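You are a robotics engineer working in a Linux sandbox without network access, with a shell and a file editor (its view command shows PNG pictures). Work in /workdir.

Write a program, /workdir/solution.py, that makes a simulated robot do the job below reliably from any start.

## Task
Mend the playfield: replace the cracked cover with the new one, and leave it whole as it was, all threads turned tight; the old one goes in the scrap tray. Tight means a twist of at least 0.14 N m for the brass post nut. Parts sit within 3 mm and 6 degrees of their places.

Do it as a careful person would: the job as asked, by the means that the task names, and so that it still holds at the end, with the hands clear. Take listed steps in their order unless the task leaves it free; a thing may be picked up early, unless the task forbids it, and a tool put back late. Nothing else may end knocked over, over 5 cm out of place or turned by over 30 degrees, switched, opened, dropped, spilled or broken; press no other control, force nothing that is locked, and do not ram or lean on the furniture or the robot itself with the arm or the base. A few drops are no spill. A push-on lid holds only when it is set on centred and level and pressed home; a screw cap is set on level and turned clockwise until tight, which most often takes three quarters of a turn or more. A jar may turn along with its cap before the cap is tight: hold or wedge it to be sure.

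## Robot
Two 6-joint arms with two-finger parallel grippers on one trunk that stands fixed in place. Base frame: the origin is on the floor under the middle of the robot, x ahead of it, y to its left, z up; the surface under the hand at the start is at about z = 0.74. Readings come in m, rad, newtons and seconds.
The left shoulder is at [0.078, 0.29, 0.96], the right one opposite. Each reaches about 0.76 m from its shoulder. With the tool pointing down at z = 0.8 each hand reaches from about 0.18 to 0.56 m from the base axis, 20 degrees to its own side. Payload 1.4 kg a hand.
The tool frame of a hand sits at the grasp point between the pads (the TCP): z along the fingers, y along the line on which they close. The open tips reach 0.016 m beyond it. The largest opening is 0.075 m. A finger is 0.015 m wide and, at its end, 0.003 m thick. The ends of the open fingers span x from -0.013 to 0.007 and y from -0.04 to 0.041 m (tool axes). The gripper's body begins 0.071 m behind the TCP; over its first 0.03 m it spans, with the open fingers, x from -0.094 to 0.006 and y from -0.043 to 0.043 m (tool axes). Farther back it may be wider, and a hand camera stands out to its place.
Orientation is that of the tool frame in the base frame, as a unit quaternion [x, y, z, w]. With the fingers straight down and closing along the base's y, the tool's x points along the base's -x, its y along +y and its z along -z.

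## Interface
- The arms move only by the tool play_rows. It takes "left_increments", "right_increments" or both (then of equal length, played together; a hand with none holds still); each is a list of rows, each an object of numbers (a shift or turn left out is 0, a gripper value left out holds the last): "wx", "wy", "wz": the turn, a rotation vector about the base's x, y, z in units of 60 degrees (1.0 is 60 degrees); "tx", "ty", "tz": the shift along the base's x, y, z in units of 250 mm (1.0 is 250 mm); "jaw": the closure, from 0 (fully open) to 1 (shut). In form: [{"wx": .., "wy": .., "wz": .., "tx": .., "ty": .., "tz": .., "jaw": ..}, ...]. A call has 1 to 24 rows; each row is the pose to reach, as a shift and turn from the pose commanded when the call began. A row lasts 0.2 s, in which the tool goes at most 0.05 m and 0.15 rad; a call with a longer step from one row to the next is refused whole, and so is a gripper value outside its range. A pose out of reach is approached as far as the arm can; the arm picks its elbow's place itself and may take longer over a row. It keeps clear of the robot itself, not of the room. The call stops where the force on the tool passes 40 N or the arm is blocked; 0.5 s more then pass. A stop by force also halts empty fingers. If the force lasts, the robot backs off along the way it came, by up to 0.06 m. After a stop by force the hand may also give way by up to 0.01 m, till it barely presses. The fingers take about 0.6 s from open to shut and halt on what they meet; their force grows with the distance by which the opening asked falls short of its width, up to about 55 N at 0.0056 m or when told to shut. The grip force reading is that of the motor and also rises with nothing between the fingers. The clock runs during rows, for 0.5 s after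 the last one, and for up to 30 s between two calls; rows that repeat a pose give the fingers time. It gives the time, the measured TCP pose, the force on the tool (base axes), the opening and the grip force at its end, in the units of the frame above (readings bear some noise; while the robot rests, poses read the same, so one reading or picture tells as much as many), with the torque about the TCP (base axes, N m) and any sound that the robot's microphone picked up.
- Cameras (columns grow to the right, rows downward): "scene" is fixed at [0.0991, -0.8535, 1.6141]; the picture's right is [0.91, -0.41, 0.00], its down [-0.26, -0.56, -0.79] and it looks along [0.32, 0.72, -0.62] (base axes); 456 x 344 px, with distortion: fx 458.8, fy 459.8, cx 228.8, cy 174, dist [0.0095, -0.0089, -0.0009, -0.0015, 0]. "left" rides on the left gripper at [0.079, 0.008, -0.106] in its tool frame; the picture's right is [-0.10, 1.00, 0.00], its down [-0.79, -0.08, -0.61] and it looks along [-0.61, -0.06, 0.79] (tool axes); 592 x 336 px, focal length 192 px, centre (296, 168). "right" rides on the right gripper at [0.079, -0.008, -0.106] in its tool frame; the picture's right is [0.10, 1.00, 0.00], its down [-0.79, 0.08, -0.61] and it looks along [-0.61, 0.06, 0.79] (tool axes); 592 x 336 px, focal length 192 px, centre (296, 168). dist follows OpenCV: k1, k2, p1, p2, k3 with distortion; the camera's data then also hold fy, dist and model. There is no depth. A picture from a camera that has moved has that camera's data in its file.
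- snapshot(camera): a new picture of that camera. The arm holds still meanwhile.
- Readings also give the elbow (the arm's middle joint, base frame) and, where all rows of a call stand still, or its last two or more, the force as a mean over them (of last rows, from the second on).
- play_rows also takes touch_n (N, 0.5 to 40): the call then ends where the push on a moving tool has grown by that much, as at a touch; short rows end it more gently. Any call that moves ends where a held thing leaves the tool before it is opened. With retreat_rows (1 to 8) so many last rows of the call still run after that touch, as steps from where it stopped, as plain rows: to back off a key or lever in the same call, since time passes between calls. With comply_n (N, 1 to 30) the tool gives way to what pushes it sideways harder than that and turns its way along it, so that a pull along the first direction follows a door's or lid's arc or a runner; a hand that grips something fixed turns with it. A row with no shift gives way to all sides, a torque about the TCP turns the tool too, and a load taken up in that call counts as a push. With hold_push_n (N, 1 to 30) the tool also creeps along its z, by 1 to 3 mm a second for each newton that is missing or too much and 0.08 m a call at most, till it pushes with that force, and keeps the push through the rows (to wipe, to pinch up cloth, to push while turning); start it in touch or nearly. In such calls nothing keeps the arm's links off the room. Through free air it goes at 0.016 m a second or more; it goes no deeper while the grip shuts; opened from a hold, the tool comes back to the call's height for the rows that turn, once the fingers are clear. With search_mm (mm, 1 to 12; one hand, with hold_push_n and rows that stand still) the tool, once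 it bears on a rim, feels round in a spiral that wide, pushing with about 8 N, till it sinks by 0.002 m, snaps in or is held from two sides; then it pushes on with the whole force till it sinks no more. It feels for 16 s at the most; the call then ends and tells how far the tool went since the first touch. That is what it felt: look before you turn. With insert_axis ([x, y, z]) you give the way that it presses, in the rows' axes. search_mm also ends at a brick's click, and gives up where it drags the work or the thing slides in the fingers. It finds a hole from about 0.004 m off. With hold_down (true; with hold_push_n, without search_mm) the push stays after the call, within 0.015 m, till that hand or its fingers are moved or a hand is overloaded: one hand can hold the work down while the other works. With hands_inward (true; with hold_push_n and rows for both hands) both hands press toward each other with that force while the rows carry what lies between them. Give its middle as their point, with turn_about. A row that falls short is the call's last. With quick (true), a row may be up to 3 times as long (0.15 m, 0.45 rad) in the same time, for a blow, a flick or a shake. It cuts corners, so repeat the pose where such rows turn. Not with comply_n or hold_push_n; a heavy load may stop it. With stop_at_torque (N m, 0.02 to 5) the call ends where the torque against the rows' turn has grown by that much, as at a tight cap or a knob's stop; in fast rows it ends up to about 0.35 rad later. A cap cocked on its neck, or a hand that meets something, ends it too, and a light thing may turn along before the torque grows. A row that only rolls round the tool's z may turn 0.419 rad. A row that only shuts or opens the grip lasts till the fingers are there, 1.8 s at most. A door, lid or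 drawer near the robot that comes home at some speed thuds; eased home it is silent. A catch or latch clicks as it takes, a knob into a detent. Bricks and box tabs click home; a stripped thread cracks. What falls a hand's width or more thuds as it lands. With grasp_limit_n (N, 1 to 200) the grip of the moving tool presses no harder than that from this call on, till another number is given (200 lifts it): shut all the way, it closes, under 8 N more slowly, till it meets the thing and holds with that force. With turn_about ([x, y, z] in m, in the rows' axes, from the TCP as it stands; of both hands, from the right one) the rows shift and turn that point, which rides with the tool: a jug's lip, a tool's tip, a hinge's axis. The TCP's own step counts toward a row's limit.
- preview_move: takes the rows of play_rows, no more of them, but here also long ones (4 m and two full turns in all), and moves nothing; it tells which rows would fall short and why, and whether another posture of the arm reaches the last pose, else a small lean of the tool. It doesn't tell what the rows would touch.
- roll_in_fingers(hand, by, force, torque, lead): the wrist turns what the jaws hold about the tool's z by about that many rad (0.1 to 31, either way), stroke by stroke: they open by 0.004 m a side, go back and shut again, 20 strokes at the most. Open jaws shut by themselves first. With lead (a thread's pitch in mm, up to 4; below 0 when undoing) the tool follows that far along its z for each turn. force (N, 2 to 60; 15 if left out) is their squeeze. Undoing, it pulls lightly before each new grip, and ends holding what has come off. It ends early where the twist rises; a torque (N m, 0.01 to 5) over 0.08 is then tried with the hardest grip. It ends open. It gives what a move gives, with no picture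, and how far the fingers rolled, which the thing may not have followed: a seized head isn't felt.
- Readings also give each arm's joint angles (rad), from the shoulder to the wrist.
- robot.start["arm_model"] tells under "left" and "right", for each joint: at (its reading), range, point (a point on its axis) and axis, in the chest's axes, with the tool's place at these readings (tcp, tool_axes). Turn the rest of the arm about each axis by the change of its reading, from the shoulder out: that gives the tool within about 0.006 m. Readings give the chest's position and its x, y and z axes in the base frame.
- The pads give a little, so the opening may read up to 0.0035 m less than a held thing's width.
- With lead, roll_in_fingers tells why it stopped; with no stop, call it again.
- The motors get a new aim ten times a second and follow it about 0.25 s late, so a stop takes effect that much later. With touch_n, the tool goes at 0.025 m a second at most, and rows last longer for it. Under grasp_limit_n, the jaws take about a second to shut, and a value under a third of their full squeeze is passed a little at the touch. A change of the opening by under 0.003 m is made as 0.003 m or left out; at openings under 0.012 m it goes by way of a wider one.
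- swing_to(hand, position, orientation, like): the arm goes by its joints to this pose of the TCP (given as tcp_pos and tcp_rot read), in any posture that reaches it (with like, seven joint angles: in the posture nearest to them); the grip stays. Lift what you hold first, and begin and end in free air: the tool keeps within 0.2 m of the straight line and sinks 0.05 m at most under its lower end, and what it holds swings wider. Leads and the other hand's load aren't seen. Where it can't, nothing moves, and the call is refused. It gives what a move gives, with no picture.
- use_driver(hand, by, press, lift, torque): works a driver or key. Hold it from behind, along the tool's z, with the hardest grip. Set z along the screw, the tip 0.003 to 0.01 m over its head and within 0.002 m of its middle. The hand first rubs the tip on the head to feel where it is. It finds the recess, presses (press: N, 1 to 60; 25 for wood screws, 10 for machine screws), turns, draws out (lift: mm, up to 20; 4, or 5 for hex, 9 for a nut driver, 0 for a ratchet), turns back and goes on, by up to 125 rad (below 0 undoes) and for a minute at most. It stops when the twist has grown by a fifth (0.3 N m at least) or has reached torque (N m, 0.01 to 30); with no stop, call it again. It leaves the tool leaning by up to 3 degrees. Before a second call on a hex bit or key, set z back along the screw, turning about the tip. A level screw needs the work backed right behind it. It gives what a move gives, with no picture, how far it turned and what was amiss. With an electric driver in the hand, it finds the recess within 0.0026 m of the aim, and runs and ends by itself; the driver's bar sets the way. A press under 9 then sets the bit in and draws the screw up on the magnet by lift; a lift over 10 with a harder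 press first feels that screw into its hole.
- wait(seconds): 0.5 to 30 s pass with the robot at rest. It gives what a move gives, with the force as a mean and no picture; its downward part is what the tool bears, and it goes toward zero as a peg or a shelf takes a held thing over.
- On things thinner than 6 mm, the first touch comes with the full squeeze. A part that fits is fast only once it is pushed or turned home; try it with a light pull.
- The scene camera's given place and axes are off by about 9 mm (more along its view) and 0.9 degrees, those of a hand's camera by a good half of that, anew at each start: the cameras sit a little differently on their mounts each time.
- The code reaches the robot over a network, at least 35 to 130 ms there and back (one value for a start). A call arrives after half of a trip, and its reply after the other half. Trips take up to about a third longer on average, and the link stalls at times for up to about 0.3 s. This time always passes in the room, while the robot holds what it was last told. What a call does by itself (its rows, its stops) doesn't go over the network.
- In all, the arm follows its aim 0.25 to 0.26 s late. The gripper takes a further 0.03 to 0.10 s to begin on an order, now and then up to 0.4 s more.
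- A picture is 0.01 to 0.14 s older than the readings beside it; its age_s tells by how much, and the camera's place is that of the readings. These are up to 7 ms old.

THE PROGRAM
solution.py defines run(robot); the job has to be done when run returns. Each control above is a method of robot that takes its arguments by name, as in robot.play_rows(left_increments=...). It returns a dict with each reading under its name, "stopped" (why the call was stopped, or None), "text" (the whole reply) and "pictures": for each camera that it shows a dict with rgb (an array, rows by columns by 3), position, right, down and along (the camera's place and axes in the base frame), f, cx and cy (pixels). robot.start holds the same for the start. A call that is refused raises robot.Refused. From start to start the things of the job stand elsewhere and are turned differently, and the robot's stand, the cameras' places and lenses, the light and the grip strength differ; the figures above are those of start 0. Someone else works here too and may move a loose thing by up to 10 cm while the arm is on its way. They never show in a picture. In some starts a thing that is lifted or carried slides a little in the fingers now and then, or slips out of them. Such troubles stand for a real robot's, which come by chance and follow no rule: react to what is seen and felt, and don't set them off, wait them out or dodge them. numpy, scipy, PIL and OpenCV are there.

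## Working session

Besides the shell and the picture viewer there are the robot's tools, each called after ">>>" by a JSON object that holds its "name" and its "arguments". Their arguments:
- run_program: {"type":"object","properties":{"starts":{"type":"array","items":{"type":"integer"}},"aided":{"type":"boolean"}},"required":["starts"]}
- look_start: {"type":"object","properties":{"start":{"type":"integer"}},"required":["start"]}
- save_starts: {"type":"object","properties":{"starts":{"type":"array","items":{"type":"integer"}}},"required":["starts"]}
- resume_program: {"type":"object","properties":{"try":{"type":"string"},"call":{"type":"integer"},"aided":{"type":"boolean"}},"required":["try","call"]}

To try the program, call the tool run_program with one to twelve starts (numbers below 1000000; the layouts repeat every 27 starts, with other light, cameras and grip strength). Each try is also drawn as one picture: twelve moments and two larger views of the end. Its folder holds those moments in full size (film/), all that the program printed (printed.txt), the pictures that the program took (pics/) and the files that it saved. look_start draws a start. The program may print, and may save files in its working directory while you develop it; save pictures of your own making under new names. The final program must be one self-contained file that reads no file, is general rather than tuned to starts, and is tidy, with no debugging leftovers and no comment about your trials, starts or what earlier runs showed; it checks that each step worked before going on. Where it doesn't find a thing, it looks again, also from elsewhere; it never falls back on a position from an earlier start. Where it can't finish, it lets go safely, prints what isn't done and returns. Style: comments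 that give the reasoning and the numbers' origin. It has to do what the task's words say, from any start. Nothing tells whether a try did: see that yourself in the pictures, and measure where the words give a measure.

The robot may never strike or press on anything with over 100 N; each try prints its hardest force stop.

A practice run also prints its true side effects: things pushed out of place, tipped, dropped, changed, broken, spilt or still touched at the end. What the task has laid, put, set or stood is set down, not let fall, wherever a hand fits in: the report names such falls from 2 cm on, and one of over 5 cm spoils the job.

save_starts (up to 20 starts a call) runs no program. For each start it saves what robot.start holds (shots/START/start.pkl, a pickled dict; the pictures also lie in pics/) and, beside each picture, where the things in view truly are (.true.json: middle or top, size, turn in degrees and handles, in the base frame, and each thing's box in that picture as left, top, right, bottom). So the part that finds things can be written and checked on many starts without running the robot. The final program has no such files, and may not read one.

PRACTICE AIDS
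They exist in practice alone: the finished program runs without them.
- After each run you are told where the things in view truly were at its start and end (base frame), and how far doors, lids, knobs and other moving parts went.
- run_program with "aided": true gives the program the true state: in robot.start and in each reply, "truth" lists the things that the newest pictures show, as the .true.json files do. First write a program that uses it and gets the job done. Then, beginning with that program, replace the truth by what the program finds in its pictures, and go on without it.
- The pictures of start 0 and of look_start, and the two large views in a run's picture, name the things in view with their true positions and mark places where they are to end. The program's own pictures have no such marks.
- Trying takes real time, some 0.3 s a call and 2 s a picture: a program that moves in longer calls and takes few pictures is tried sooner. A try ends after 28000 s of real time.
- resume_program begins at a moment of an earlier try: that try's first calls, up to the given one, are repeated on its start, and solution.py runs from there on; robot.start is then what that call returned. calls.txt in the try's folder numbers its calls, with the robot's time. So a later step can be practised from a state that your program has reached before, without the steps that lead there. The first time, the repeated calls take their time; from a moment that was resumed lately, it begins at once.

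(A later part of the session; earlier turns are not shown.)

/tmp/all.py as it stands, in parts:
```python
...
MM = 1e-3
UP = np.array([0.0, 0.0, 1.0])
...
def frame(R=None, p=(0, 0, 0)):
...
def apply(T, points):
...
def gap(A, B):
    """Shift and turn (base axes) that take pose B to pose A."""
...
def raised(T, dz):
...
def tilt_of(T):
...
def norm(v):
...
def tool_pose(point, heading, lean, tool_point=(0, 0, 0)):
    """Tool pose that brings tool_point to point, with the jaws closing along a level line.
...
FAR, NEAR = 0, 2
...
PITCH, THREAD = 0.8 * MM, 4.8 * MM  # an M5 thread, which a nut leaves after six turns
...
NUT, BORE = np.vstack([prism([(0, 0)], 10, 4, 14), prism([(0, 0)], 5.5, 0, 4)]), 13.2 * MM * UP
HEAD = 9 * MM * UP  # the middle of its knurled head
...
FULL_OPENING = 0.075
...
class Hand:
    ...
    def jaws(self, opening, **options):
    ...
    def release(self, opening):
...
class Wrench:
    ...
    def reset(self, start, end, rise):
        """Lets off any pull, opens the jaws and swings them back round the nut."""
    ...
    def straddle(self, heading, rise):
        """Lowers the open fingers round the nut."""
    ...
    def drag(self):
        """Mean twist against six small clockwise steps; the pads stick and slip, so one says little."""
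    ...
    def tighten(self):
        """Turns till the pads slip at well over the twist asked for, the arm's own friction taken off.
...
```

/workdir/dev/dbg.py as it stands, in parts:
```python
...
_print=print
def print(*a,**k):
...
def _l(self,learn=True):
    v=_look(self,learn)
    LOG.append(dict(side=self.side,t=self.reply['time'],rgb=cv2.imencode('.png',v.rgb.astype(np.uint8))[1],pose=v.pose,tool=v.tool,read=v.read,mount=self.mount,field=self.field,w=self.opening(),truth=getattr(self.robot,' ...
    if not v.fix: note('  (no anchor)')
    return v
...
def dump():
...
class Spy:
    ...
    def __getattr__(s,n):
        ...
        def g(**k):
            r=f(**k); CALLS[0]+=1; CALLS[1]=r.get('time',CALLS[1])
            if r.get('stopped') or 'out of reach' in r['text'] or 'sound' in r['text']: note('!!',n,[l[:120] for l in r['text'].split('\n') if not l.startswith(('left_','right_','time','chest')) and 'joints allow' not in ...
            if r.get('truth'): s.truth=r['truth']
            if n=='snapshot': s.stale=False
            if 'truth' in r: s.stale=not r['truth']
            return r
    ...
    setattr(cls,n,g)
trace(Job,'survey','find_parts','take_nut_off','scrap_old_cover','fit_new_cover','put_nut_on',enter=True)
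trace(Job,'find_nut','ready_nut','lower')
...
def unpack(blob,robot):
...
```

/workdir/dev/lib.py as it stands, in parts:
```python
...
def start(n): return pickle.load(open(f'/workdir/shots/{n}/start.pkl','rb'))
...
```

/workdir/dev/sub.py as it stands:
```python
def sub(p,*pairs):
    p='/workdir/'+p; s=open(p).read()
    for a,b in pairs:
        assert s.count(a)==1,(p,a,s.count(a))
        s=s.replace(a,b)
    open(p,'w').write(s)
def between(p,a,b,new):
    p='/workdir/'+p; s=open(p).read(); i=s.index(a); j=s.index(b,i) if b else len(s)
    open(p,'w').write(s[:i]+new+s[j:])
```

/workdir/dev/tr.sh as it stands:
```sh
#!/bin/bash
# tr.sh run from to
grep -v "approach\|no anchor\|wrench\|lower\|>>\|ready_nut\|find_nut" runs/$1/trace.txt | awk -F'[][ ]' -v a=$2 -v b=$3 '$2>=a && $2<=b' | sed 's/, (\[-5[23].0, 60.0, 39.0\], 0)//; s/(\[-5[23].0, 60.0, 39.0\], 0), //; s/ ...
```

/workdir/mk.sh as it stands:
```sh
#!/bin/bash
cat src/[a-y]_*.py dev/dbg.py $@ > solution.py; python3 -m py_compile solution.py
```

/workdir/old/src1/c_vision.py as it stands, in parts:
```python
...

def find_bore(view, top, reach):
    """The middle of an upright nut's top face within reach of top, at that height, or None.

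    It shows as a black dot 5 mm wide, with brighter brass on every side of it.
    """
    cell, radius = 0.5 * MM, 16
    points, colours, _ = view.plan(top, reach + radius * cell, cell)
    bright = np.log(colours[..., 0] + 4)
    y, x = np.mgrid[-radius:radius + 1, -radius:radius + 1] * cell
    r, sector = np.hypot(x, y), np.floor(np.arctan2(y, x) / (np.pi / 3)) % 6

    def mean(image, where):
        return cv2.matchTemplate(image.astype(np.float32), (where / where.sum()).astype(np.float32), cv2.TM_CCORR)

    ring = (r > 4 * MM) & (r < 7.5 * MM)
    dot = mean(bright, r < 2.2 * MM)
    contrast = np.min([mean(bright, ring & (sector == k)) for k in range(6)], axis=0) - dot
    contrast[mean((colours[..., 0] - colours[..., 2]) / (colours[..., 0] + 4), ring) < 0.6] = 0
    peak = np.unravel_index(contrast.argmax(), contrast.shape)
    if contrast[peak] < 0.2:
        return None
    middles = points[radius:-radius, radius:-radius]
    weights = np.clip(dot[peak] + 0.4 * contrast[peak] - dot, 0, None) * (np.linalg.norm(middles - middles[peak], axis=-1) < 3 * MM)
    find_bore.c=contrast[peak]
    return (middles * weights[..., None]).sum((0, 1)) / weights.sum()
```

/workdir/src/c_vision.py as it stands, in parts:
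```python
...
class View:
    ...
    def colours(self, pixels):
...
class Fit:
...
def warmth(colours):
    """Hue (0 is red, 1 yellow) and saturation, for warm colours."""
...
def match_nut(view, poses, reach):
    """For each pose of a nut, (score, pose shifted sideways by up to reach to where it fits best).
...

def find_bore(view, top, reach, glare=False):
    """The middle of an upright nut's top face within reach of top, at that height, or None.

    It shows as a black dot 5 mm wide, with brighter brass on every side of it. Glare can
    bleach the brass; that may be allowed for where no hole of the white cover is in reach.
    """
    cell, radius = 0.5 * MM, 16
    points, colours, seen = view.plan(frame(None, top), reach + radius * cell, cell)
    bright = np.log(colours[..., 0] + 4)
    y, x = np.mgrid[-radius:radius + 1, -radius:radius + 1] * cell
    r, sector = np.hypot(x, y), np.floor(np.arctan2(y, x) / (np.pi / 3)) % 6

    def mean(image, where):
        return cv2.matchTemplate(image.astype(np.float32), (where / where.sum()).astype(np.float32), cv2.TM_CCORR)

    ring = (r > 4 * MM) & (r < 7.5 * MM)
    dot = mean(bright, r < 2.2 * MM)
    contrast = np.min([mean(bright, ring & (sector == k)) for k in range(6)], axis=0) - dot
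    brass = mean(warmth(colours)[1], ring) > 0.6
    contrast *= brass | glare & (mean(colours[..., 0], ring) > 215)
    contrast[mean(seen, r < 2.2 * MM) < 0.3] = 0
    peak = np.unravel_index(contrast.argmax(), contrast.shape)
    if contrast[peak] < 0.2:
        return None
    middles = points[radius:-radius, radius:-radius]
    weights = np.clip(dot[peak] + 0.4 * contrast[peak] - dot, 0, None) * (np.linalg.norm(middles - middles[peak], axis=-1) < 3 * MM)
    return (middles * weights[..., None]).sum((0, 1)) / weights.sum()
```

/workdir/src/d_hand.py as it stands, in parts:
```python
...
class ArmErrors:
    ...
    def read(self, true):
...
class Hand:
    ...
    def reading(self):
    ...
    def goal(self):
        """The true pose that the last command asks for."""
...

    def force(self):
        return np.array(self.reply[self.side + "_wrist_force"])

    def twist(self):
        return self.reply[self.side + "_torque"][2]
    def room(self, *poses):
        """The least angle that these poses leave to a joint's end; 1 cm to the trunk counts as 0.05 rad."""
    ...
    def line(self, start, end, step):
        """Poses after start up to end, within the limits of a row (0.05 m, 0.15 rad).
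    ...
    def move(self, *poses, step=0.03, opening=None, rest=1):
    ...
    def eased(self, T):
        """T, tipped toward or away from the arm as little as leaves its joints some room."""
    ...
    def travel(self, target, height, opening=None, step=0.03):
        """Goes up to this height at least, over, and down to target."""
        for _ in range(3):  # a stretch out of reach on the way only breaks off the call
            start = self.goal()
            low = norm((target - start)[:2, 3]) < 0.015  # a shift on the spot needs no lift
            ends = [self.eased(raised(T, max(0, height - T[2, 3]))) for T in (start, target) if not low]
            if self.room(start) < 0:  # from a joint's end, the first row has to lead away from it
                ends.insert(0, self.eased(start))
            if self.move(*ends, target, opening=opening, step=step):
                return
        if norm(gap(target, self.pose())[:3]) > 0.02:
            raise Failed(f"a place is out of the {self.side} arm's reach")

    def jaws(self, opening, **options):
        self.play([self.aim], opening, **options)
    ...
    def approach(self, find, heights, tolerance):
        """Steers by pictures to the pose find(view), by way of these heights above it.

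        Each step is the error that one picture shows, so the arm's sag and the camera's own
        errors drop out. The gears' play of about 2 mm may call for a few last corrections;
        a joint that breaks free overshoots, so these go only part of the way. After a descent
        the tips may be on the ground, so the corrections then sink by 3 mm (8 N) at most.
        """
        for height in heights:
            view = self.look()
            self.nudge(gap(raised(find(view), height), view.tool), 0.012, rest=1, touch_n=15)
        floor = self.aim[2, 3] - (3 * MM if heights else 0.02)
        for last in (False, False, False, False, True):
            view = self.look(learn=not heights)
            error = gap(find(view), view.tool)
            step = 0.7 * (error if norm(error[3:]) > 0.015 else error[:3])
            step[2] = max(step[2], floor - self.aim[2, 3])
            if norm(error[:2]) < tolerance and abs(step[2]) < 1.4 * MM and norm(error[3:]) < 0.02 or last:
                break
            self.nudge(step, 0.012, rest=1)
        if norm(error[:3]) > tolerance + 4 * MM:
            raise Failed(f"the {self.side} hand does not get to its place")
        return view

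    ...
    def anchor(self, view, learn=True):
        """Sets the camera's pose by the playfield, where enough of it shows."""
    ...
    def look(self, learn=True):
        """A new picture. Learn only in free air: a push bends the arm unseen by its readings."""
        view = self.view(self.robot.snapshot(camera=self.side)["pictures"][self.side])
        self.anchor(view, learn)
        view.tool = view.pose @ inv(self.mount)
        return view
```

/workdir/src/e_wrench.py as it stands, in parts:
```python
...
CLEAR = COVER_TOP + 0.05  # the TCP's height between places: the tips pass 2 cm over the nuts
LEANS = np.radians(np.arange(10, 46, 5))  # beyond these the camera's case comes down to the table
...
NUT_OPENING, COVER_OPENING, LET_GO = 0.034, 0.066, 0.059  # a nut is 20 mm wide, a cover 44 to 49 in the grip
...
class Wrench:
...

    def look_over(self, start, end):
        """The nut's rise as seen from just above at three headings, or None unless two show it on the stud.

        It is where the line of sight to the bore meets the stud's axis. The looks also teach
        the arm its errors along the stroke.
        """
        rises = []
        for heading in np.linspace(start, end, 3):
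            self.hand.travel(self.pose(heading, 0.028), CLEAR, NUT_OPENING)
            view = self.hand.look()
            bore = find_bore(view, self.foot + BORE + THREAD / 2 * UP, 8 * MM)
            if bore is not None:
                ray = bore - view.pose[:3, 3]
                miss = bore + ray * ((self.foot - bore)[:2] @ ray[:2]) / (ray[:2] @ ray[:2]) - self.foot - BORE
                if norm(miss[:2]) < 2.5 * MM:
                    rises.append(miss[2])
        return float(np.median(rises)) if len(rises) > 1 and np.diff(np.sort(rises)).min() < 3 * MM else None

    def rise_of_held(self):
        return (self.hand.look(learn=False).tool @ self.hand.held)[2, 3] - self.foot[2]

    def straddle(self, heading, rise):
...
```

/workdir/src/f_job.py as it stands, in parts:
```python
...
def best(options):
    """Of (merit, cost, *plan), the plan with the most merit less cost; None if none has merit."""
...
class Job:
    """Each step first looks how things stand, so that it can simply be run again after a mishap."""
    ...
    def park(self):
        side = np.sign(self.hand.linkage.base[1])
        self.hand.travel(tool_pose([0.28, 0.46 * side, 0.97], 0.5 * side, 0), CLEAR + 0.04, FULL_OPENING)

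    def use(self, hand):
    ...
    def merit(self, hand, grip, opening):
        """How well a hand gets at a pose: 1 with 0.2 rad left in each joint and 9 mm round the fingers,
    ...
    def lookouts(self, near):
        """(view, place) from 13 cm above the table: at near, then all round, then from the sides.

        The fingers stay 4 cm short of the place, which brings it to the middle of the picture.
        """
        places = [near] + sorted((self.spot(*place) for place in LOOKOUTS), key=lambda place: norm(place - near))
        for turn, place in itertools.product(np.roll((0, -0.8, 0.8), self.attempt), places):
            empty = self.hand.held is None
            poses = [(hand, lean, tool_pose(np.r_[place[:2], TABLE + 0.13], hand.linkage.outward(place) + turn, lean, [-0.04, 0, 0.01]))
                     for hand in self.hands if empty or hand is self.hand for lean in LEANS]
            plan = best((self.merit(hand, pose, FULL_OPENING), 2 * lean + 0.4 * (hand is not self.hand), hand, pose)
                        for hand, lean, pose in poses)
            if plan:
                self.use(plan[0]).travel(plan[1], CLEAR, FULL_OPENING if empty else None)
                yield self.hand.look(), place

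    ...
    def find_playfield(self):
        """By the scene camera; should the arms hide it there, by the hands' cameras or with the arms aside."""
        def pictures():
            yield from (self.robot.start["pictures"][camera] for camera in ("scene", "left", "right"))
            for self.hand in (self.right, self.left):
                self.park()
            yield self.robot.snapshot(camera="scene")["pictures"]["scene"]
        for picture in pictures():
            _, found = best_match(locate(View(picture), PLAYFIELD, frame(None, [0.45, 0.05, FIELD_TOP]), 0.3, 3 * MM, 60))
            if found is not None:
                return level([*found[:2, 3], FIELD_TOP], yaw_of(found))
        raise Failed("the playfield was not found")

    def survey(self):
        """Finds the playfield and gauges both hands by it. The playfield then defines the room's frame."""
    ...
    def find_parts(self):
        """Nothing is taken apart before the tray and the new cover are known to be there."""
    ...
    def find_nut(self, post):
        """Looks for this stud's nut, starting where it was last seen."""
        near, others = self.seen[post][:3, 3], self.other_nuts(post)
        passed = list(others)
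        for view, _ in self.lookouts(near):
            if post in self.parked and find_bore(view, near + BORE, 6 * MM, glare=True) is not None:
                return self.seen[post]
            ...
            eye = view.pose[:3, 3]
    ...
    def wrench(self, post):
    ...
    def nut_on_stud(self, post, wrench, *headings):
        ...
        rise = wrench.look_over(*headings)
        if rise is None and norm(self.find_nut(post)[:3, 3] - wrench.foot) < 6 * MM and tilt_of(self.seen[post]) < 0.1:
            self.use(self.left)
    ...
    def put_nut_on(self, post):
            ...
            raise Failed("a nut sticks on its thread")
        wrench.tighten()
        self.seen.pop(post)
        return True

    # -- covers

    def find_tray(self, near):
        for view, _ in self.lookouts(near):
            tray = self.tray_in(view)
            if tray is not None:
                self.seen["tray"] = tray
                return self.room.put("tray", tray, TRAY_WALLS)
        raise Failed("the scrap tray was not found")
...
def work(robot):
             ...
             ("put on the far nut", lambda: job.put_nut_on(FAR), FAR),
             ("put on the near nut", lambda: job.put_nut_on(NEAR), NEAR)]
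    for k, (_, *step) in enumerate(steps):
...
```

View /workdir/v/a.png

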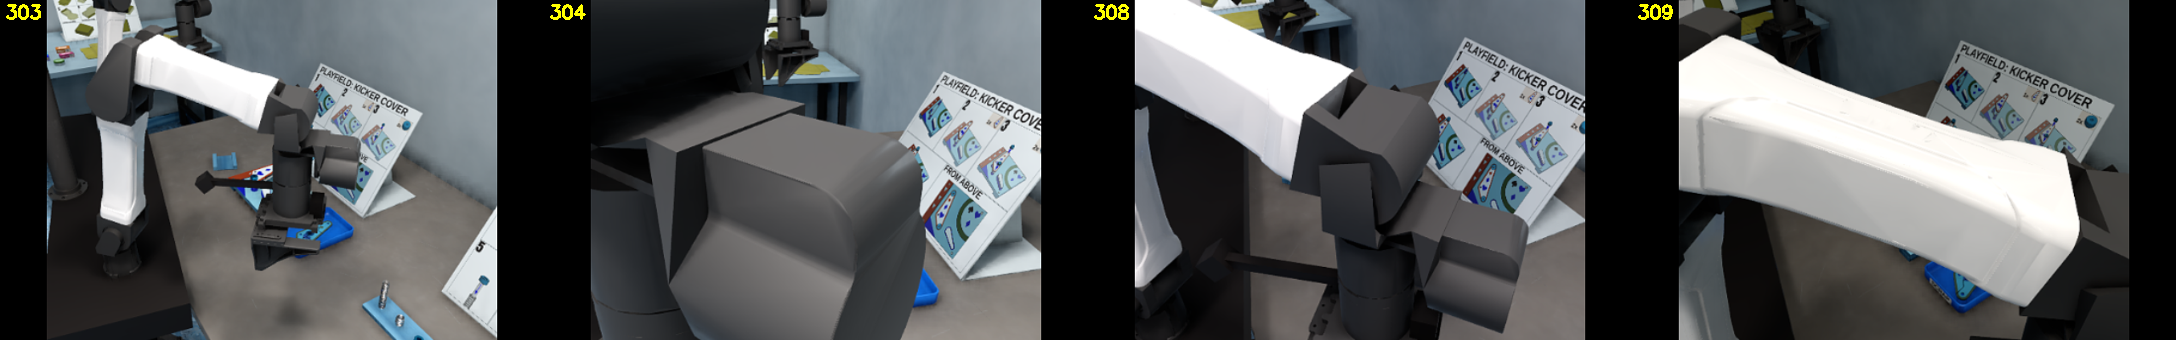

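```bash
cd /workdir && cp -r src old/src_026 && python3 - <<'E'
exec(open('dev/sub.py').read())
between('src/e_wrench.py','    def look_over(self','    def rise_of_held','''    def look_over(self, start, end):
        """The nut's rise as seen from just above at three headings, or None if it is not on the stud.

        It is where the line of sight to the bore meets the stud's axis; should no look show the
        bore, it counts as halfway. The looks also teach the arm its errors along the stroke.
        """
        halfway, scores, rises = self.foot + THREAD / 2 * UP, [], []
        for heading in np.linspace(start, end, 3):
            self.hand.travel(self.pose(heading, 0.028), CLEAR, NUT_OPENING)
            view = self.hand.look()
            scores.append(match_nut(view, [frame(None, halfway)], 3 * MM)[0][0])
            bore = find_bore(view, halfway + BORE, 8 * MM)
            if bore is not None:
                ray = bore - view.pose[:3, 3]
                miss = bore + ray * ((self.foot - bore)[:2] @ ray[:2]) / (ray[:2] @ ray[:2]) - self.foot - BORE
                if norm(miss[:2]) < 2.5 * MM:
                    rises.append(miss[2])
        # A nut scores about 400, and a bare stud at most 0.
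        return float(np.median(rises or [THREAD / 2])) if np.mean(scores) > 150 else None

''')
sub('src/c_vision.py',("def find_bore(view, top, reach, glare=False):","def find_bore(view, top, reach):"),
('''    It shows as a black dot 5 mm wide, with brighter brass on every side of it. Glare can
    bleach the brass; that may be allowed for where no hole of the white cover is in reach.
''','''    It shows as a black dot 5 mm wide, with brighter brass, or glare, on every side of it.
'''),
('''    brass = mean(warmth(colours)[1], ring) > 0.6
    contrast *= brass | glare & (mean(colours[..., 0], ring) > 215)
''','''    contrast *= (mean(warmth(colours)[1], ring) > 0.6) | (mean(colours[..., 0], ring) > 215)
'''))
s=open('src/f_job.py').read(); print(s.count(', glare=True')); open('src/f_job.py','w').write(s.replace(', glare=True',''))
sub('src/f_job.py',
('''        if rise is None and norm(self.find_nut(post)[:3, 3] - wrench.foot) < 6 * MM and tilt_of(self.seen[post]) < 0.1:''',
 '''        if rise is None and norm(apply(self.find_nut(post), HEAD)[:2] - wrench.foot[:2]) < 6 * MM:'''),
('''        side = np.sign(self.hand.linkage.base[1])
        self.hand.travel(tool_pose([0.28, 0.46 * side, 0.97], 0.5 * side, 0), CLEAR + 0.04, FULL_OPENING)''',
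'''        """High and out to its own side, with its camera toward the work."""
        side = np.sign(self.hand.linkage.base[1])
        self.hand.travel(tool_pose([0.29, 0.48 * side, 0.97], -0.35 * side, 0), CLEAR + 0.04, FULL_OPENING)'''),
('''for hand in self.hands if empty or hand is self.hand for lean in LEANS]
            plan = best((self.merit(hand, pose, FULL_OPENING), 2 * lean + 0.4 * (hand is not self.hand), hand, pose)
                        for hand, lean, pose in poses)''','''for hand in self.hands if empty or hand is self.hand for lean in (0, *LEANS)]
            plan = best((self.merit(hand, pose, FULL_OPENING), 2 * abs(lean - LEANS[0]) + 0.4 * (hand is not self.hand), hand, pose)
                        for hand, lean, pose in poses)'''),
('''        """By the scene camera; should the arms hide it there, by the hands' cameras or with the arms aside."""
        def pictures():
            yield from (self.robot.start["pictures"][camera] for camera in ("scene", "left", "right"))
            for self.hand in (self.right, self.left):
                self.park()
            yield self.robot.snapshot(camera="scene")["pictures"]["scene"]
''','''        """By the scene camera; should the arms hide it there, by the hands' cameras or with the arms aside."""
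        def pictures():
            cameras = ("scene", "left", "right")
            yield from (self.robot.start["pictures"][camera] for camera in cameras)
            for self.hand in (self.right, self.left):
                self.park()
            yield from (self.robot.snapshot(camera=camera)["pictures"][camera] for camera in cameras)
'''))
sub('src/d_hand.py',
('''    def force(self):
        return np.array(self.reply[self.side + "_wrist_force"])

''','''    def lag(self):
        """How far the tool is from its command: some 2 mm in free air, and 1 mm more for each 3 N that it presses with."""
        return norm(gap(self.reading(), self.aim)[:3])

'''),
('''            start = self.goal()
            low = norm((target - start)[:2, 3]) < 0.015  # a shift on the spot needs no lift
            ends = [self.eased(raised(T, max(0, height - T[2, 3]))) for T in (start, target) if not low]
            if self.room(start) < 0:  # from a joint's end, the first row has to lead away from it
                ends.insert(0, self.eased(start))
            if self.move(*ends, target, opening=opening, step=step):
                return
''','''            start = self.goal()
            low = norm((target - start)[:2, 3]) < 0.015  # a shift on the spot needs no lift
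            ends = [T if low else raised(T, max(0, height - T[2, 3])) for T in (start, target)]
            way = [T for T in self.line(*ends, step)[:-1] if self.linkage.room(self.errors.read(T)) < 0.05]
            way = way if low else [ends[0], *way, ends[1]]
            if self.room(start) < 0:  # from a joint's end, the first row has to lead away from it
                way.insert(0, start)
            if self.move(*map(self.eased, way), target, opening=opening, step=step) and self.lag() < 0.01:
                return
            self.aim = self.reading()  # after a pose out of reach, the robot may have counted from another one
'''),
('''            if norm(error[:2]) < tolerance and abs(step[2]) < 1.4 * MM and norm(error[3:]) < 0.02 or last:
                break
''','''            there = norm(error[:2]) < tolerance and abs(step[2]) < 1.4 * MM and norm(error[3:]) < 0.02
            if there or last or self.lag() > 8 * MM:
                break
'''),
("        self.anchor(view, learn)\n        view.tool","        self.anchor(view, learn and self.lag() < 5 * MM)\n        view.tool"))
sub('dev/dbg.py',("LOG.append(dict(side=self.side,","LOG.append(dict(lag=gap(self.reading(),self.aim),learn=learn,side=self.side,"),("[l[:120] for l","[l[5:220] for l"))
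E
./mk.sh dev/main.py
```

```text
4
```

>>> {"name": "run_program", "arguments": {"starts": [298], "aided": true}}

```text
start 298: the program ran to its end; ended at 734 s after 305 calls; force stops 0; side effects: none; picture: runs/028_start298/film.png
truly, at the start (base frame, m): new cover middle [0.487, 0.285, 0.755], turned -48.0 degrees; brass post nut middle [0.508, 0.119, 0.803], turned -78.0 degrees; brass post nut middle [0.409, 0.062, 0.803], turned -78.0 degrees; cracked cover middle [0.459, 0.091, 0.794], turned -78.0 degrees; scrap top [0.5, -0.14, 0.744], turned -78.0 degrees; cover rest middle [0.478, 0.284, 0.747], turned -48.0 degrees; scrap tray middle [0.5, -0.14, 0.752], turned -78.0 degrees; playfield leaflet middle [0.698, 0.104, 0.873], turned -78.0 degrees
truly, at the end (base frame, m): new cover middle [0.459, 0.091, 0.794], turned -78.0 degrees; brass post nut middle [0.508, 0.119, 0.803], turned -49.0 degrees; brass post nut middle [0.409, 0.062, 0.803], turned -60.0 degrees; cracked cover middle [0.501, -0.147, 0.745], turned -79.0 degrees; scrap top [0.5, -0.14, 0.744], turned -78.0 degrees; long shooter spring middle [0.538, -0.398, 0.784], turned -78.0 degrees; short barrel spring middle [0.548, -0.447, 0.759], turned -78.0 degrees; spring peg block middle [0.548, -0.447, 0.75], turned -78.0 degrees; cover rest middle [0.478, 0.284, 0.747], turned -48.0 degrees; shooter rod middle [0.586, -0.633, 0.841], turned -78.0 degrees
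```

```bash
cd /workdir && cat > dev/t24.py <<'E'
import pickle,glob,sys,numpy as np
np.set_printoptions(precision=1, suppress=True, linewidth=170)
G=[]
for f in sorted(glob.glob(f'/workdir/runs/{sys.argv[1]}*/log.pkl')):
    L=pickle.load(open(f,'rb')); out=[]
    for post in ((-53,60),(-17,-48)):
        seq=[]
        for l in L:
            oc=[t for t in L[0]['truth']+L[1]['truth'] if t['name']=='cracked cover'][0]
            R=np.radians(oc['yaw']); c=np.array(oc['centre'][:2]); p=c+np.array([[np.cos(R),-np.sin(R)],[np.sin(R),np.cos(R)]])@(np.array(post)-[-35,6])/1e3
            for t in l['truth'] or []:
                if t['name']=='brass post nut' and l['tag']=='put_nut_on' and np.linalg.norm(t['centre'][:2]-p)<.004:
                    s=(round(t['centre'][2]*1e3),round(t['yaw']))
                    if not seq or seq[-1]!=s: seq.append(s)
        out.append(seq[-4:])
    print(f.split('/')[-2][4:],*out)
    G+=[(*l['lag'][:3]*1e3,np.linalg.norm(l['lag'][:3])*1e3,l['learn']) for l in L if 'lag' in l]
G=np.array(G)
if len(G):
    for k in (1,0): print('lag learn',k,np.percentile(G[G[:,4]==k,:4],[0,5,50,95,100],axis=0).T.tolist().__repr__()[:0],np.percentile(G[G[:,4]==k,:4],[0,5,50,95,100],axis=0).T)
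E
python3 dev/t24.py 026; python3 dev/t24.py 028
```

```text
start297 [(817, -23), (808, -26), (803, -14), (803, -33)] [(820, -44), (819, -44), (808, -44), (803, -49)]
start298 [] []
start300 [(817, -44), (808, -44), (803, -29), (803, -46)] [(819, -51), (818, -51), (808, -51), (803, -53)]
start303 [(813, -49), (808, -48), (803, -37), (803, -57)] [(819, -47), (818, -47), (808, -47), (803, -50)]
start304 [(819, -40), (808, -43), (803, -29), (803, -42)] [(820, -49), (818, -49), (808, -49), (803, -47)]
start305 [(818, -49), (808, -49), (803, -36), (803, -58)] [(819, -45), (818, -45), (808, -45), (803, -46)]
start307 [(817, -28), (808, -28), (803, -13), (803, -29)] [(820, -49), (816, -49), (808, -52), (803, -52)]
start308 [(817, -51), (808, -52), (803, -39), (803, -49)] [(815, -44), (816, -44), (809, -44), (803, -49)]
start309 [(819, -46), (808, -48), (803, -34), (803, -50)] [(820, -45), (819, -45), (808, -45), (803, -47)]
start310 [(818, 42), (808, 43), (803, 52), (803, 39)] [(820, -17), (819, -17), (808, -17), (803, -21)]
start313 [(817, -53), (808, -53), (803, -41), (803, -53)] [(821, -9), (818, -9), (808, -9), (803, -13)]
start321 [(818, -46), (808, -46), (803, -34), (803, -56)] [(818, -41), (817, -41), (808, -40), (803, -42)]
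start298 [(819, -50), (808, -51), (803, -37), (803, -49)] [(819, -46), (818, -46), (808, -45), (803, -50)]
lag learn 1  [[-1.7 -1.3 -0.3  0.6  1. ]
 [-1.7 -1.   0.1  1.   2. ]
 [-3.6 -2.6 -0.   1.6  2.3]
 [ 0.4  0.6  1.4  3.   3.6]]
lag learn 0  [[-1.1 -0.9 -0.2  0.4  0.5]
 [-1.  -0.8  0.1  1.1  1.1]
 [ 0.6  0.6  1.7  2.6  2.8]
 [ 0.9  1.   1.7  2.8  3. ]]
```

```bash
cd /workdir && cat > dev/e16.py <<'E'
def probe(job):
    for post in (FAR,NEAR):
        w=job.wrench(post); job.use(job.left); w.look_over(w.right,w.left); w.straddle(w.left,0); idle,hd=w.drag(); out=[]
        def yaw():
            job.left.look(learn=False)
            return [round(t['yaw']) for t in job.robot.truth or [] if t['name']=='brass post nut' and norm(t['centre'][:2]-w.foot[:2])<.03]
        out.append(yaw())
        for sq in (10,14,18,24,30,38,46,200):
            w.reset(hd,w.left,0); job.left.jaws(0,grasp_limit_n=sq); tw,hd=w.drag(); out.append((sq,round(float(tw-idle),2),*yaw()))
        job.left.release(NUT_OPENING); print(post,'idle %.2f'%idle,out[:5]); print(out[5:])
def exp(robot):
    if robot.start['time']>1:
        S=pickle.load(open('/workdir/runs/028_start298/states.pkl','rb')); job=unpack(S[max(S)],robot)
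        for h in job.hands: h.reply=robot.start
    else: job=Job(robot); job.survey(); job.find_parts()
    probe(job)
def run(robot):
    try: exp(Spy(robot))
    except Exception: _print(traceback.format_exc()[-350:])
    dump()
E
./mk.sh dev/e16.py; python3 -c "
import pickle; print(sorted(pickle.load(open('/workdir/runs/028_start298/states.pkl','rb')))[-3:])"
```

```text
[150, 227, 304]
```

>>> {"name": "run_program", "arguments": {"starts": [298], "aided": true}}

```text
start 298: the program ran to its end; ended at 256 s after 206 calls; force stops 0; side effects: none; picture: runs/029_start298/film.png
truly, at the start (base frame, m): new cover middle [0.487, 0.285, 0.755], turned -48.0 degrees; brass post nut middle [0.508, 0.119, 0.803], turned -78.0 degrees; brass post nut middle [0.409, 0.062, 0.803], turned -78.0 degrees; cracked cover middle [0.459, 0.091, 0.794], turned -78.0 degrees; scrap top [0.5, -0.14, 0.744], turned -78.0 degrees; cover rest middle [0.478, 0.284, 0.747], turned -48.0 degrees; scrap tray middle [0.5, -0.14, 0.752], turned -78.0 degrees; playfield leaflet middle [0.698, 0.104, 0.873], turned -78.0 degrees
truly, at the end (base frame, m): new cover middle [0.487, 0.285, 0.755], turned -48.0 degrees; brass post nut middle [0.508, 0.119, 0.803], turned -102.0 degrees; brass post nut middle [0.409, 0.062, 0.803], turned -101.0 degrees; cracked cover middle [0.459, 0.091, 0.794], turned -78.0 degrees; scrap top [0.5, -0.14, 0.744], turned -78.0 degrees; scrap tray middle [0.5, -0.14, 0.752], turned -78.0 degrees; cover rest middle [0.478, 0.284, 0.747], turned -48.0 degrees; playfield leaflet middle [0.698, 0.104, 0.873], turned -78.0 degrees; long shooter spring middle [0.538, -0.398, 0.784], turned -78.0 degrees; short barrel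 spring middle [0.548, -0.447, 0.759], turned -78.0 degrees; spring peg block middle [0.548, -0.447, 0.75], turned -78.0 degrees; shooter rod middle [0.586, -0.633, 0.841], turned -78.0 degrees
[106] 0 idle 0.04 [[-78], (10, 0.06, -78), (14, 0.07, -79), (18, 0.11, -79), (24, 0.16, -79)]
[106] [(30, 0.21, -84), (38, 0.2, -86), (46, 0.27, -93), (200, 0.35, -102)]
[206] 2 idle 0.05 [[-78], (10, 0.08, -79), (14, 0.1, -79), (18, 0.13, -79), (24, 0.13, -81)]
[206] [(30, 0.15, -82), (38, 0.21, -86), (46, 0.28, -90), (200, 0.36, -101)]
```

>>> {"name": "resume_program", "arguments": {"try": "028_start298", "call": 304, "aided": true}}

```text
start 298: the program ran to its end; ended at 954 s after 198 calls; force stops 0; side effects: none; picture: runs/030_start298/film.png
truly, at the start (base frame, m): new cover middle [0.487, 0.285, 0.755], turned -48.0 degrees; brass post nut middle [0.508, 0.119, 0.803], turned -78.0 degrees; brass post nut middle [0.409, 0.062, 0.803], turned -78.0 degrees; cracked cover middle [0.459, 0.091, 0.794], turned -78.0 degrees; scrap top [0.5, -0.14, 0.744], turned -78.0 degrees; cover rest middle [0.478, 0.284, 0.747], turned -48.0 degrees; scrap tray middle [0.5, -0.14, 0.752], turned -78.0 degrees; playfield leaflet middle [0.698, 0.104, 0.873], turned -78.0 degrees
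truly, at the end (base frame, m): new cover middle [0.459, 0.091, 0.794], turned -78.0 degrees; brass post nut middle [0.508, 0.119, 0.803], turned -80.0 degrees; brass post nut middle [0.409, 0.062, 0.803], turned -77.0 degrees; cracked cover middle [0.501, -0.147, 0.745], turned -79.0 degrees; scrap top [0.5, -0.14, 0.744], turned -78.0 degrees; scrap tray middle [0.5, -0.14, 0.752], turned -78.0 degrees; cover rest middle [0.478, 0.284, 0.747], turned -48.0 degrees; playfield leaflet middle [0.698, 0.104, 0.873], turned -78.0 degrees; long shooter spring middle [0.538, -0.398, 0.784], turned -78.0 degrees; short barrel spring middle [0.548, -0.447, 0.759], turned -78.0 degrees; spring peg block middle [0.548, -0.447, 0.75], turned -78.0 degrees; shooter rod middle [0.586, -0.633, 0.841], turned -78.0 degrees
[404] 0 idle 0.05 [[-49], (10, 0.03, -49), (14, 0.1, -52), (18, 0.09, -56), (24, 0.15, -58)]
[404] [(30, 0.18, -62), (38, 0.21, -65), (46, 0.26, -69), (200, 0.41, -80)]
[502] 2 idle 0.05 [[-60], (10, 0.1, -60), (14, 0.1, -60), (18, 0.09, -60), (24, 0.14, -61)]
[502] [(30, 0.17, -61), (38, 0.21, -62), (46, 0.29, -67), (200, 0.33, -77)]
```

```bash
cd /workdir && python3 - <<'E'
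exec(open('dev/sub.py').read())
sub('src/f_job.py',
('''        wrench.tighten()
        self.seen.pop(post)
        return True
''','''        wrench.tighten()
        self.seen.pop(post)
        return True

    def retighten(self, post):
        """Two nuts clamp one cover, so tightening the second can leave the first slack: both are gone over again."""
        wrench = self.wrench(post)
        if self.hand.held is not None or wrench.look_over(wrench.right, wrench.left) is None:
            return self.put_nut_on(post)
        wrench.tighten()
        return True
'''),
('''             ("put on the near nut", lambda: job.put_nut_on(NEAR), NEAR)]''','''             ("put on the near nut", lambda: job.put_nut_on(NEAR), NEAR),
             ("tighten the far nut again", lambda: job.retighten(FAR), FAR),
             ("tighten the near nut again", lambda: job.retighten(NEAR), NEAR)]'''))
sub('dev/dbg.py',("'put_nut_on',enter","'put_nut_on','retighten',enter"))
E
cat > dev/e17.py <<'E'
# whole job, then probe how tight the nuts are: yaw after ever harder squeezes
def probe(job):
    for post in (FAR,NEAR):
        TAG[0]='probe'; w=job.wrench(post); job.use(job.left); w.look_over(w.right,w.left); w.straddle(w.left,0); idle,hd=w.drag(); out=[]
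        def yaw():
            job.left.look(learn=False)
            return ([round(t['yaw']) for t in job.robot.truth or [] if t['name']=='brass post nut' and norm(t['centre'][:2]-w.foot[:2])<.03] or [np.nan])[0]
        y0=yaw()
        for sq in (18,24,30,38,46):
            w.reset(hd,w.left,0); job.left.jaws(0,grasp_limit_n=sq); tw,hd=w.drag(); out.append('%d:%.2f:%s'%(sq,tw-idle,y0-yaw()))
        job.left.release(NUT_OPENING); print(post,*out)
def run(robot):
    try: work(Spy(robot)); JOB[0].robot and probe(JOB[0])
    except Exception: _print(traceback.format_exc()[-350:])
    dump()
E
./mk.sh dev/e17.py
```

```text
(no output)
```

>>> {"name": "run_program", "arguments": {"starts": [307,310,321,304,297,253], "aided": true}}

```text
start 307: the program ran to its end; ended at 1087 s after 585 calls; force stops 0; side effects: none; picture: runs/031_start307/film.png
truly, at the start (base frame, m): new cover middle [0.518, 0.351, 0.755], turned -56.0 degrees; brass post nut middle [0.579, 0.19, 0.803], turned -78.0 degrees; brass post nut middle [0.48, 0.133, 0.803], turned -78.0 degrees; cracked cover middle [0.529, 0.162, 0.794], turned -78.0 degrees; scrap top [0.571, -0.07, 0.744], turned -78.0 degrees; cover rest middle [0.509, 0.353, 0.747], turned -56.0 degrees; scrap tray middle [0.571, -0.07, 0.752], turned -78.0 degrees
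truly, at the end (base frame, m): new cover middle [0.529, 0.161, 0.794], turned -79.0 degrees; brass post nut middle [0.579, 0.19, 0.803], turned -53.0 degrees; brass post nut middle [0.48, 0.133, 0.803], turned -62.0 degrees; cracked cover middle [0.58, -0.072, 0.745], turned -79.0 degrees; scrap top [0.571, -0.07, 0.744], turned -78.0 degrees; cover rest middle [0.509, 0.353, 0.747], turned -56.0 degrees; scrap tray middle [0.571, -0.07, 0.752], turned -78.0 degrees; playfield leaflet middle [0.769, 0.175, 0.873], turned -78.0 degrees; long shooter spring middle [0.608, -0.327, 0.784], turned -78.0 degrees; short barrel spring middle [0.618, -0.376, 0.759], turned -78.0 degrees; brass shooter collar middle [0.628, -0.425, 0.755], turned -78.0 degrees; spring peg block middle [0.618, -0.376, 0.75], turned -78.0 degrees
[517] 0 18:0.07:0 24:0.10:0 30:0.13:1 38:0.16:1 46:0.21:2
[585] 2 18:0.08:0 24:0.10:0 30:0.11:0 38:0.16:1 46:0.19:1

start 310: the program ran to its end; ended at 1008 s after 547 calls; force stops 0; side effects: none; picture: runs/031_start310/film.png
truly, at the start (base frame, m): new cover middle [0.489, 0.161, 0.755], turned -62.0 degrees; brass post nut middle [0.543, 0.013, 0.803], turned -78.0 degrees; brass post nut middle [0.445, -0.044, 0.803], turned -78.0 degrees; cracked cover middle [0.494, -0.015, 0.794], turned -78.0 degrees; scrap top [0.535, -0.247, 0.744], turned -78.0 degrees; cover rest middle [0.48, 0.163, 0.747], turned -62.0 degrees; scrap tray middle [0.535, -0.247, 0.752], turned -78.0 degrees
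truly, at the end (base frame, m): new cover middle [0.494, -0.016, 0.794], turned -78.0 degrees; brass post nut middle [0.543, 0.013, 0.803], turned 23.0 degrees; brass post nut middle [0.445, -0.044, 0.803], turned -35.0 degrees; cracked cover middle [0.535, -0.251, 0.745], turned -79.0 degrees; scrap top [0.535, -0.247, 0.744], turned -78.0 degrees; cover rest middle [0.48, 0.163, 0.747], turned -62.0 degrees; scrap tray middle [0.535, -0.247, 0.752], turned -78.0 degrees; playfield leaflet middle [0.734, -0.002, 0.873], turned -78.0 degrees; long shooter spring middle [0.573, -0.504, 0.784], turned -78.0 degrees; short barrel spring middle [0.583, -0.553, 0.759], turned -78.0 degrees; spring peg block middle [0.583, -0.553, 0.75], turned -78.0 degrees; shooter rod middle [0.621, -0.739, 0.841], turned -78.0 degrees
[479] 0 18:0.12:1 24:0.11:1 30:0.16:1 38:0.20:2 46:0.23:3
[547] 2 18:0.10:0 24:0.13:0 30:0.16:1 38:0.21:1 46:0.24:2

start 321: the program ran to its end; ended at 1015 s after 538 calls; force stops 0; side effects: none; picture: runs/031_start321/film.png
truly, at the start (base frame, m): new cover middle [0.249, 0.313, 0.755], turned -70.0 degrees; brass post nut middle [0.472, 0.226, 0.803], turned -78.0 degrees; brass post nut middle [0.374, 0.169, 0.803], turned -78.0 degrees; cracked cover middle [0.423, 0.197, 0.794], turned -78.0 degrees; scrap top [0.465, -0.034, 0.744], turned -78.0 degrees; cover rest middle [0.24, 0.316, 0.747], turned -70.0 degrees; scrap tray middle [0.465, -0.034, 0.752], turned -78.0 degrees; playfield leaflet middle [0.663, 0.211, 0.873], turned -78.0 degrees; long shooter spring middle [0.502, -0.292, 0.784], turned -78.0 degrees
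truly, at the end (base frame, m): new cover middle [0.423, 0.197, 0.794], turned -78.0 degrees; brass post nut middle [0.472, 0.226, 0.803], turned -64.0 degrees; brass post nut middle [0.374, 0.169, 0.803], turned -62.0 degrees; cracked cover middle [0.462, -0.039, 0.745], turned -78.0 degrees; scrap top [0.465, -0.034, 0.744], turned -78.0 degrees; cover rest middle [0.24, 0.316, 0.747], turned -70.0 degrees; scrap tray middle [0.465, -0.034, 0.752], turned -78.0 degrees; playfield leaflet middle [0.663, 0.211, 0.873], turned -78.0 degrees; shooter rod middle [0.55, -0.527, 0.841], turned -78.0 degrees; brass shooter collar middle [0.522, -0.39, 0.755], turned -78.0 degrees; short barrel spring middle [0.512, -0.341, 0.759], turned -78.0 degrees; long shooter spring middle [0.502, -0.292, 0.784], turned -78.0 degrees; spring peg block middle [0.512, -0.341, 0.75], turned -78.0 degrees; shooter housing middle [0.581, -0.674, 0.762], turned -78.0 degrees
[468] 0 18:0.08:0 24:0.13:1 30:0.15:1 38:0.17:1 46:0.22:2
[538] 2 18:0.09:0 24:0.11:0 30:0.15:1 38:0.18:1 46:0.22:2

start 304: the program ran to its end; ended at 1077 s after 547 calls; force stops 0; side effects: none; picture: runs/031_start304/film.png
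truly, at the start (base frame, m): new cover middle [0.328, 0.283, 0.755], turned -71.0 degrees; brass post nut middle [0.508, 0.19, 0.803], turned -78.0 degrees; brass post nut middle [0.409, 0.133, 0.803], turned -78.0 degrees; cracked cover middle [0.459, 0.162, 0.794], turned -78.0 degrees; scrap top [0.5, -0.07, 0.744], turned -78.0 degrees; cover rest middle [0.32, 0.287, 0.747], turned -71.0 degrees; scrap tray middle [0.5, -0.07, 0.752], turned -78.0 degrees
truly, at the end (base frame, m): new cover middle [0.459, 0.162, 0.794], turned -78.0 degrees; brass post nut middle [0.508, 0.19, 0.803], turned -57.0 degrees; brass post nut middle [0.409, 0.133, 0.803], turned -73.0 degrees; cracked cover middle [0.493, -0.076, 0.745], turned -78.0 degrees; scrap top [0.5, -0.07, 0.744], turned -78.0 degrees; cover rest middle [0.32, 0.287, 0.747], turned -71.0 degrees; scrap tray middle [0.5, -0.07, 0.752], turned -78.0 degrees; playfield leaflet middle [0.698, 0.175, 0.873], turned -78.0 degrees; brass shooter collar middle [0.558, -0.425, 0.755], turned -78.0 degrees; long shooter spring middle [0.538, -0.327, 0.784], turned -78.0 degrees; short barrel spring middle [0.548, -0.376, 0.759], turned -78.0 degrees; spring peg block middle [0.548, -0.376, 0.75], turned -78.0 degrees; shooter housing middle [0.616, -0.709, 0.762], turned -78.0 degrees
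[479] 0 18:0.07:1 24:0.10:1 30:0.13:1 38:0.17:1 46:0.20:2
[547] 2 18:0.06:0 24:0.13:0 30:0.17:1 38:0.16:1 46:0.20:2

start 297: the program ran to its end; ended at 1004 s after 527 calls; force stops 0; side effects: none; picture: runs/031_start297/film.png
truly, at the start (base frame, m): new cover middle [0.388, 0.198, 0.755], turned -79.0 degrees; brass post nut middle [0.543, 0.084, 0.803], turned -78.0 degrees; brass post nut middle [0.445, 0.027, 0.803], turned -78.0 degrees; cracked cover middle [0.494, 0.056, 0.794], turned -78.0 degrees; scrap top [0.535, -0.176, 0.744], turned -78.0 degrees; cover rest middle [0.38, 0.202, 0.747], turned -79.0 degrees; scrap tray middle [0.535, -0.176, 0.752], turned -78.0 degrees
truly, at the end (base frame, m): new cover middle [0.494, 0.055, 0.794], turned -78.0 degrees; brass post nut middle [0.543, 0.084, 0.803], turned -48.0 degrees; brass post nut middle [0.445, 0.027, 0.803], turned -63.0 degrees; cracked cover middle [0.536, -0.18, 0.745], turned -78.0 degrees; scrap top [0.535, -0.176, 0.744], turned -78.0 degrees; cover rest middle [0.38, 0.202, 0.747], turned -79.0 degrees; scrap tray middle [0.535, -0.176, 0.752], turned -78.0 degrees; playfield leaflet middle [0.734, 0.069, 0.873], turned -78.0 degrees; long shooter spring middle [0.573, -0.434, 0.784], turned -78.0 degrees; short barrel spring middle [0.583, -0.482, 0.759], turned -78.0 degrees; spring peg block middle [0.583, -0.482, 0.75], turned -78.0 degrees; brass shooter collar middle [0.593, -0.531, 0.755], turned -78.0 degrees; shooter rod middle [0.621, -0.669, 0.841], turned -78.0 degrees
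[459] 0 18:0.12:0 24:0.15:0 30:0.17:1 38:0.20:2 46:0.22:4
[527] 2 18:0.10:3 24:0.13:3 30:0.19:3 38:0.15:4 46:0.27:6

start 253: the program ran to its end; ended at 1142 s after 615 calls; force stops 0; side effects: none; picture: runs/031_start253/film.png
truly, at the start (base frame, m): new cover middle [0.518, 0.351, 0.755], turned -56.0 degrees; brass post nut middle [0.579, 0.19, 0.803], turned -78.0 degrees; brass post nut middle [0.48, 0.133, 0.803], turned -78.0 degrees; cracked cover middle [0.529, 0.162, 0.794], turned -78.0 degrees; scrap top [0.571, -0.07, 0.744], turned -78.0 degrees; cover rest middle [0.509, 0.353, 0.747], turned -56.0 degrees; scrap tray middle [0.571, -0.07, 0.752], turned -78.0 degrees
truly, at the end (base frame, m): new cover middle [0.53, 0.161, 0.794], turned -79.0 degrees; brass post nut middle [0.579, 0.19, 0.803], turned 23.0 degrees; brass post nut middle [0.48, 0.133, 0.803], turned -75.0 degrees; cracked cover middle [0.574, -0.075, 0.745], turned -79.0 degrees; scrap top [0.571, -0.07, 0.744], turned -78.0 degrees; cover rest middle [0.509, 0.353, 0.747], turned -57.0 degrees; scrap tray middle [0.571, -0.07, 0.752], turned -78.0 degrees; playfield leaflet middle [0.769, 0.175, 0.873], turned -78.0 degrees; long shooter spring middle [0.608, -0.327, 0.784], turned -78.0 degrees; short barrel spring middle [0.618, -0.376, 0.759], turned -78.0 degrees; brass shooter collar middle [0.628, -0.425, 0.755], turned -78.0 degrees; spring peg block middle [0.618, -0.376, 0.75], turned -78.0 degrees; shooter rod middle [0.656, -0.563, 0.841], turned -78.0 degrees
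[174] Trying again: the left hand lost what it held
[188] Trying again: the left hand lost what it held
[547] 0 18:0.10:1 24:0.11:1 30:0.14:1 38:0.15:1 46:0.19:2
[615] 2 18:0.09:0 24:0.08:0 30:0.12:0 38:0.13:0 46:0.19:1
```

```bash
cd /workdir && cat > dev/t25.py <<'E'
import pickle,glob,sys,re,numpy as np
for f in sorted(glob.glob(f'/workdir/runs/{sys.argv[1]}*/log.pkl')):
    L=pickle.load(open(f,'rb')); out=[]
    oc=[t for t in L[0]['truth']+L[1]['truth'] if t['name']=='cracked cover'][0]
    R=np.radians(oc['yaw']); c=np.array(oc['centre'][:2])
    for post in ((-53,60),(-17,-48)):
        seq=[]; p=c+np.array([[np.cos(R),-np.sin(R)],[np.sin(R),np.cos(R)]])@(np.array(post)-[-35,6])/1e3
        for l in L:
            for t in l['truth'] or []:
                if t['name']=='brass post nut' and l['tag'] in('put_nut_on','retighten','probe') and np.linalg.norm(t['centre'][:2]-p)<.004 and t['centre'][2]<.804:
                    s=round(t['yaw'])
                    if not seq or seq[-1][1]!=s: seq.append((l['call'],s))
        out.append(' '.join('%d:%d'%s for s in seq))
    print(f.split('/')[-2][4:],*out,sep=' | ')
    print('    ',' '.join(m[1]+(':'+m[2]+'o'*(float(m[3])>.03) if m[2] else '>') for t in open(f.replace('log.pkl','trace.txt')) for m in [re.match(r'\[(\d+) t\d+\] +(?:drag 0(\S+) w (\S+)|>> reti)',t)] if m and int(m[1])<=max(l['call'] for l in L if l['tag']=='retighten')+60)[:230])
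E
python3 dev/t25.py 031; python3 dev/t24.py 031 | tail -8; dev/tr.sh 031_start253 160 215
```

```text
start253 | 277:55 313:39 444:25 505:24 545:23 | 362:-46 408:-73 481:-74 613:-75
     290:.052o 299:.228 309:.248 375:.055o 384:.207 394:.220 404:.310 406> 421:.063o 430:.227 440:.262 442> 457:.042o 466:.192 476:.237 494:.058o 504:.162
start297 | 239:-17 265:-30 366:-44 437:-45 447:-46 457:-48 | 314:-49 340:-57 485:-60 515:-61 525:-63
     252:.053o 261:.300 327:.045o 336:.253 338> 353:.052o 362:.257 364> 379:.040o 388:.245 406:.060o 416:.180 426:.213
start304 | 205:-26 241:-40 366:-55 437:-56 477:-57 | 292:-46 328:-62 413:-72 525:-73 545:-74
     218:.048o 227:.222 237:.252 305:.038o 314:.228 324:.265 326> 343:.055o 352:.192 362:.252 364> 379:.053o 388:.200 398:.222 408:.322 426:.053o
start307 | 247:-23 285:-37 408:-51 495:-52 515:-53 | 336:-42 372:-59 447:-61 573:-62
     262:.058o 271:.230 281:.287 349:.047o 358:.227 368:.270 370> 385:.073o 394:.217 404:.292 406> 423:.050o 432:.215 442:.260 464:.070o 474:.143
start310 | 252:54 278:33 384:25 411:26 437:25 467:24 477:23 | 332:-21 358:-32 411:-33 525:-34 545:-35
     265:.058o 274:.295 345:.072o 354:.285 356> 371:.063o 380:.290 382> 397:.055o 406:.260 426:.080o 436:.200 446:.195
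start321 | 204:-34 242:-48 363:-62 436:-63 466:-64 | 291:-43 327:-59 400:-60 516:-61 536:-62
     219:.043o 228:.208 238:.263 304:.057o 313:.225 323:.245 325> 340:.048o 349:.220 359:.270 361> 376:.040o 385:.215 395:.253 415:.045o 425:.130
lag learn 1  [[-3.4 -1.9 -0.4  1.1  2.7]
 [-3.5 -1.3  0.2  1.5  3.1]
 [-4.8 -3.1  0.1  2.3  4.5]
 [ 0.1  0.7  1.7  3.6  5. ]]
lag learn 0  [[-2.7 -1.5  0.4  2.9  3.5]
 [-2.  -1.2 -0.1  1.4  2.4]
 [-3.8 -3.  -0.   3.6  6.3]
 [ 0.6  1.   2.4  4.1  6.4]]
[173] held True [-3.9 -9.2  6.3] [ 132.8 -111.5  -11.8]
[173] take_cover left lean 10 held [-3.9 -9.2  6.3] w 0.044
[174] !! play_rows ['ed in row 6 (left hand): the held thing left the tool; the commanded pose is now the measured one']
[174] ** the left hand lost what it held
[187] held True [13.8 -9.   5.1] [ 132.  -110.8  -11.5]
[187] take_cover left lean 10 held [13.8 -9.   5.1] w 0.038
[188] !! play_rows ['ed in row 7 (left hand): the held thing left the tool; the commanded pose is now the measured one']
[188] ** the left hand lost what it held
[203] held True [-1.5 -8.9 16. ] [ 129.8 -111.2  -15.5]
[203] take_cover left lean 20 held [-1.5 -8.9 16. ] w 0.043
[205] held True [-1.5 -8.9 16.1] [ 129.8 -111.2  -15.4]
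[207] held True [-1.6 -8.9 16.1] [ 129.8 -111.3  -15.5]
[209] held True [-1.5 -8.9 16.1] [ 129.8 -111.2  -15.5]
[211] held True [-1.5 -8.9 16.1] [ 129.8 -111.2  -15.4]
[213] held True [-1.5 -8.9 16. ] [ 129.7 -111.1  -15.8]
```

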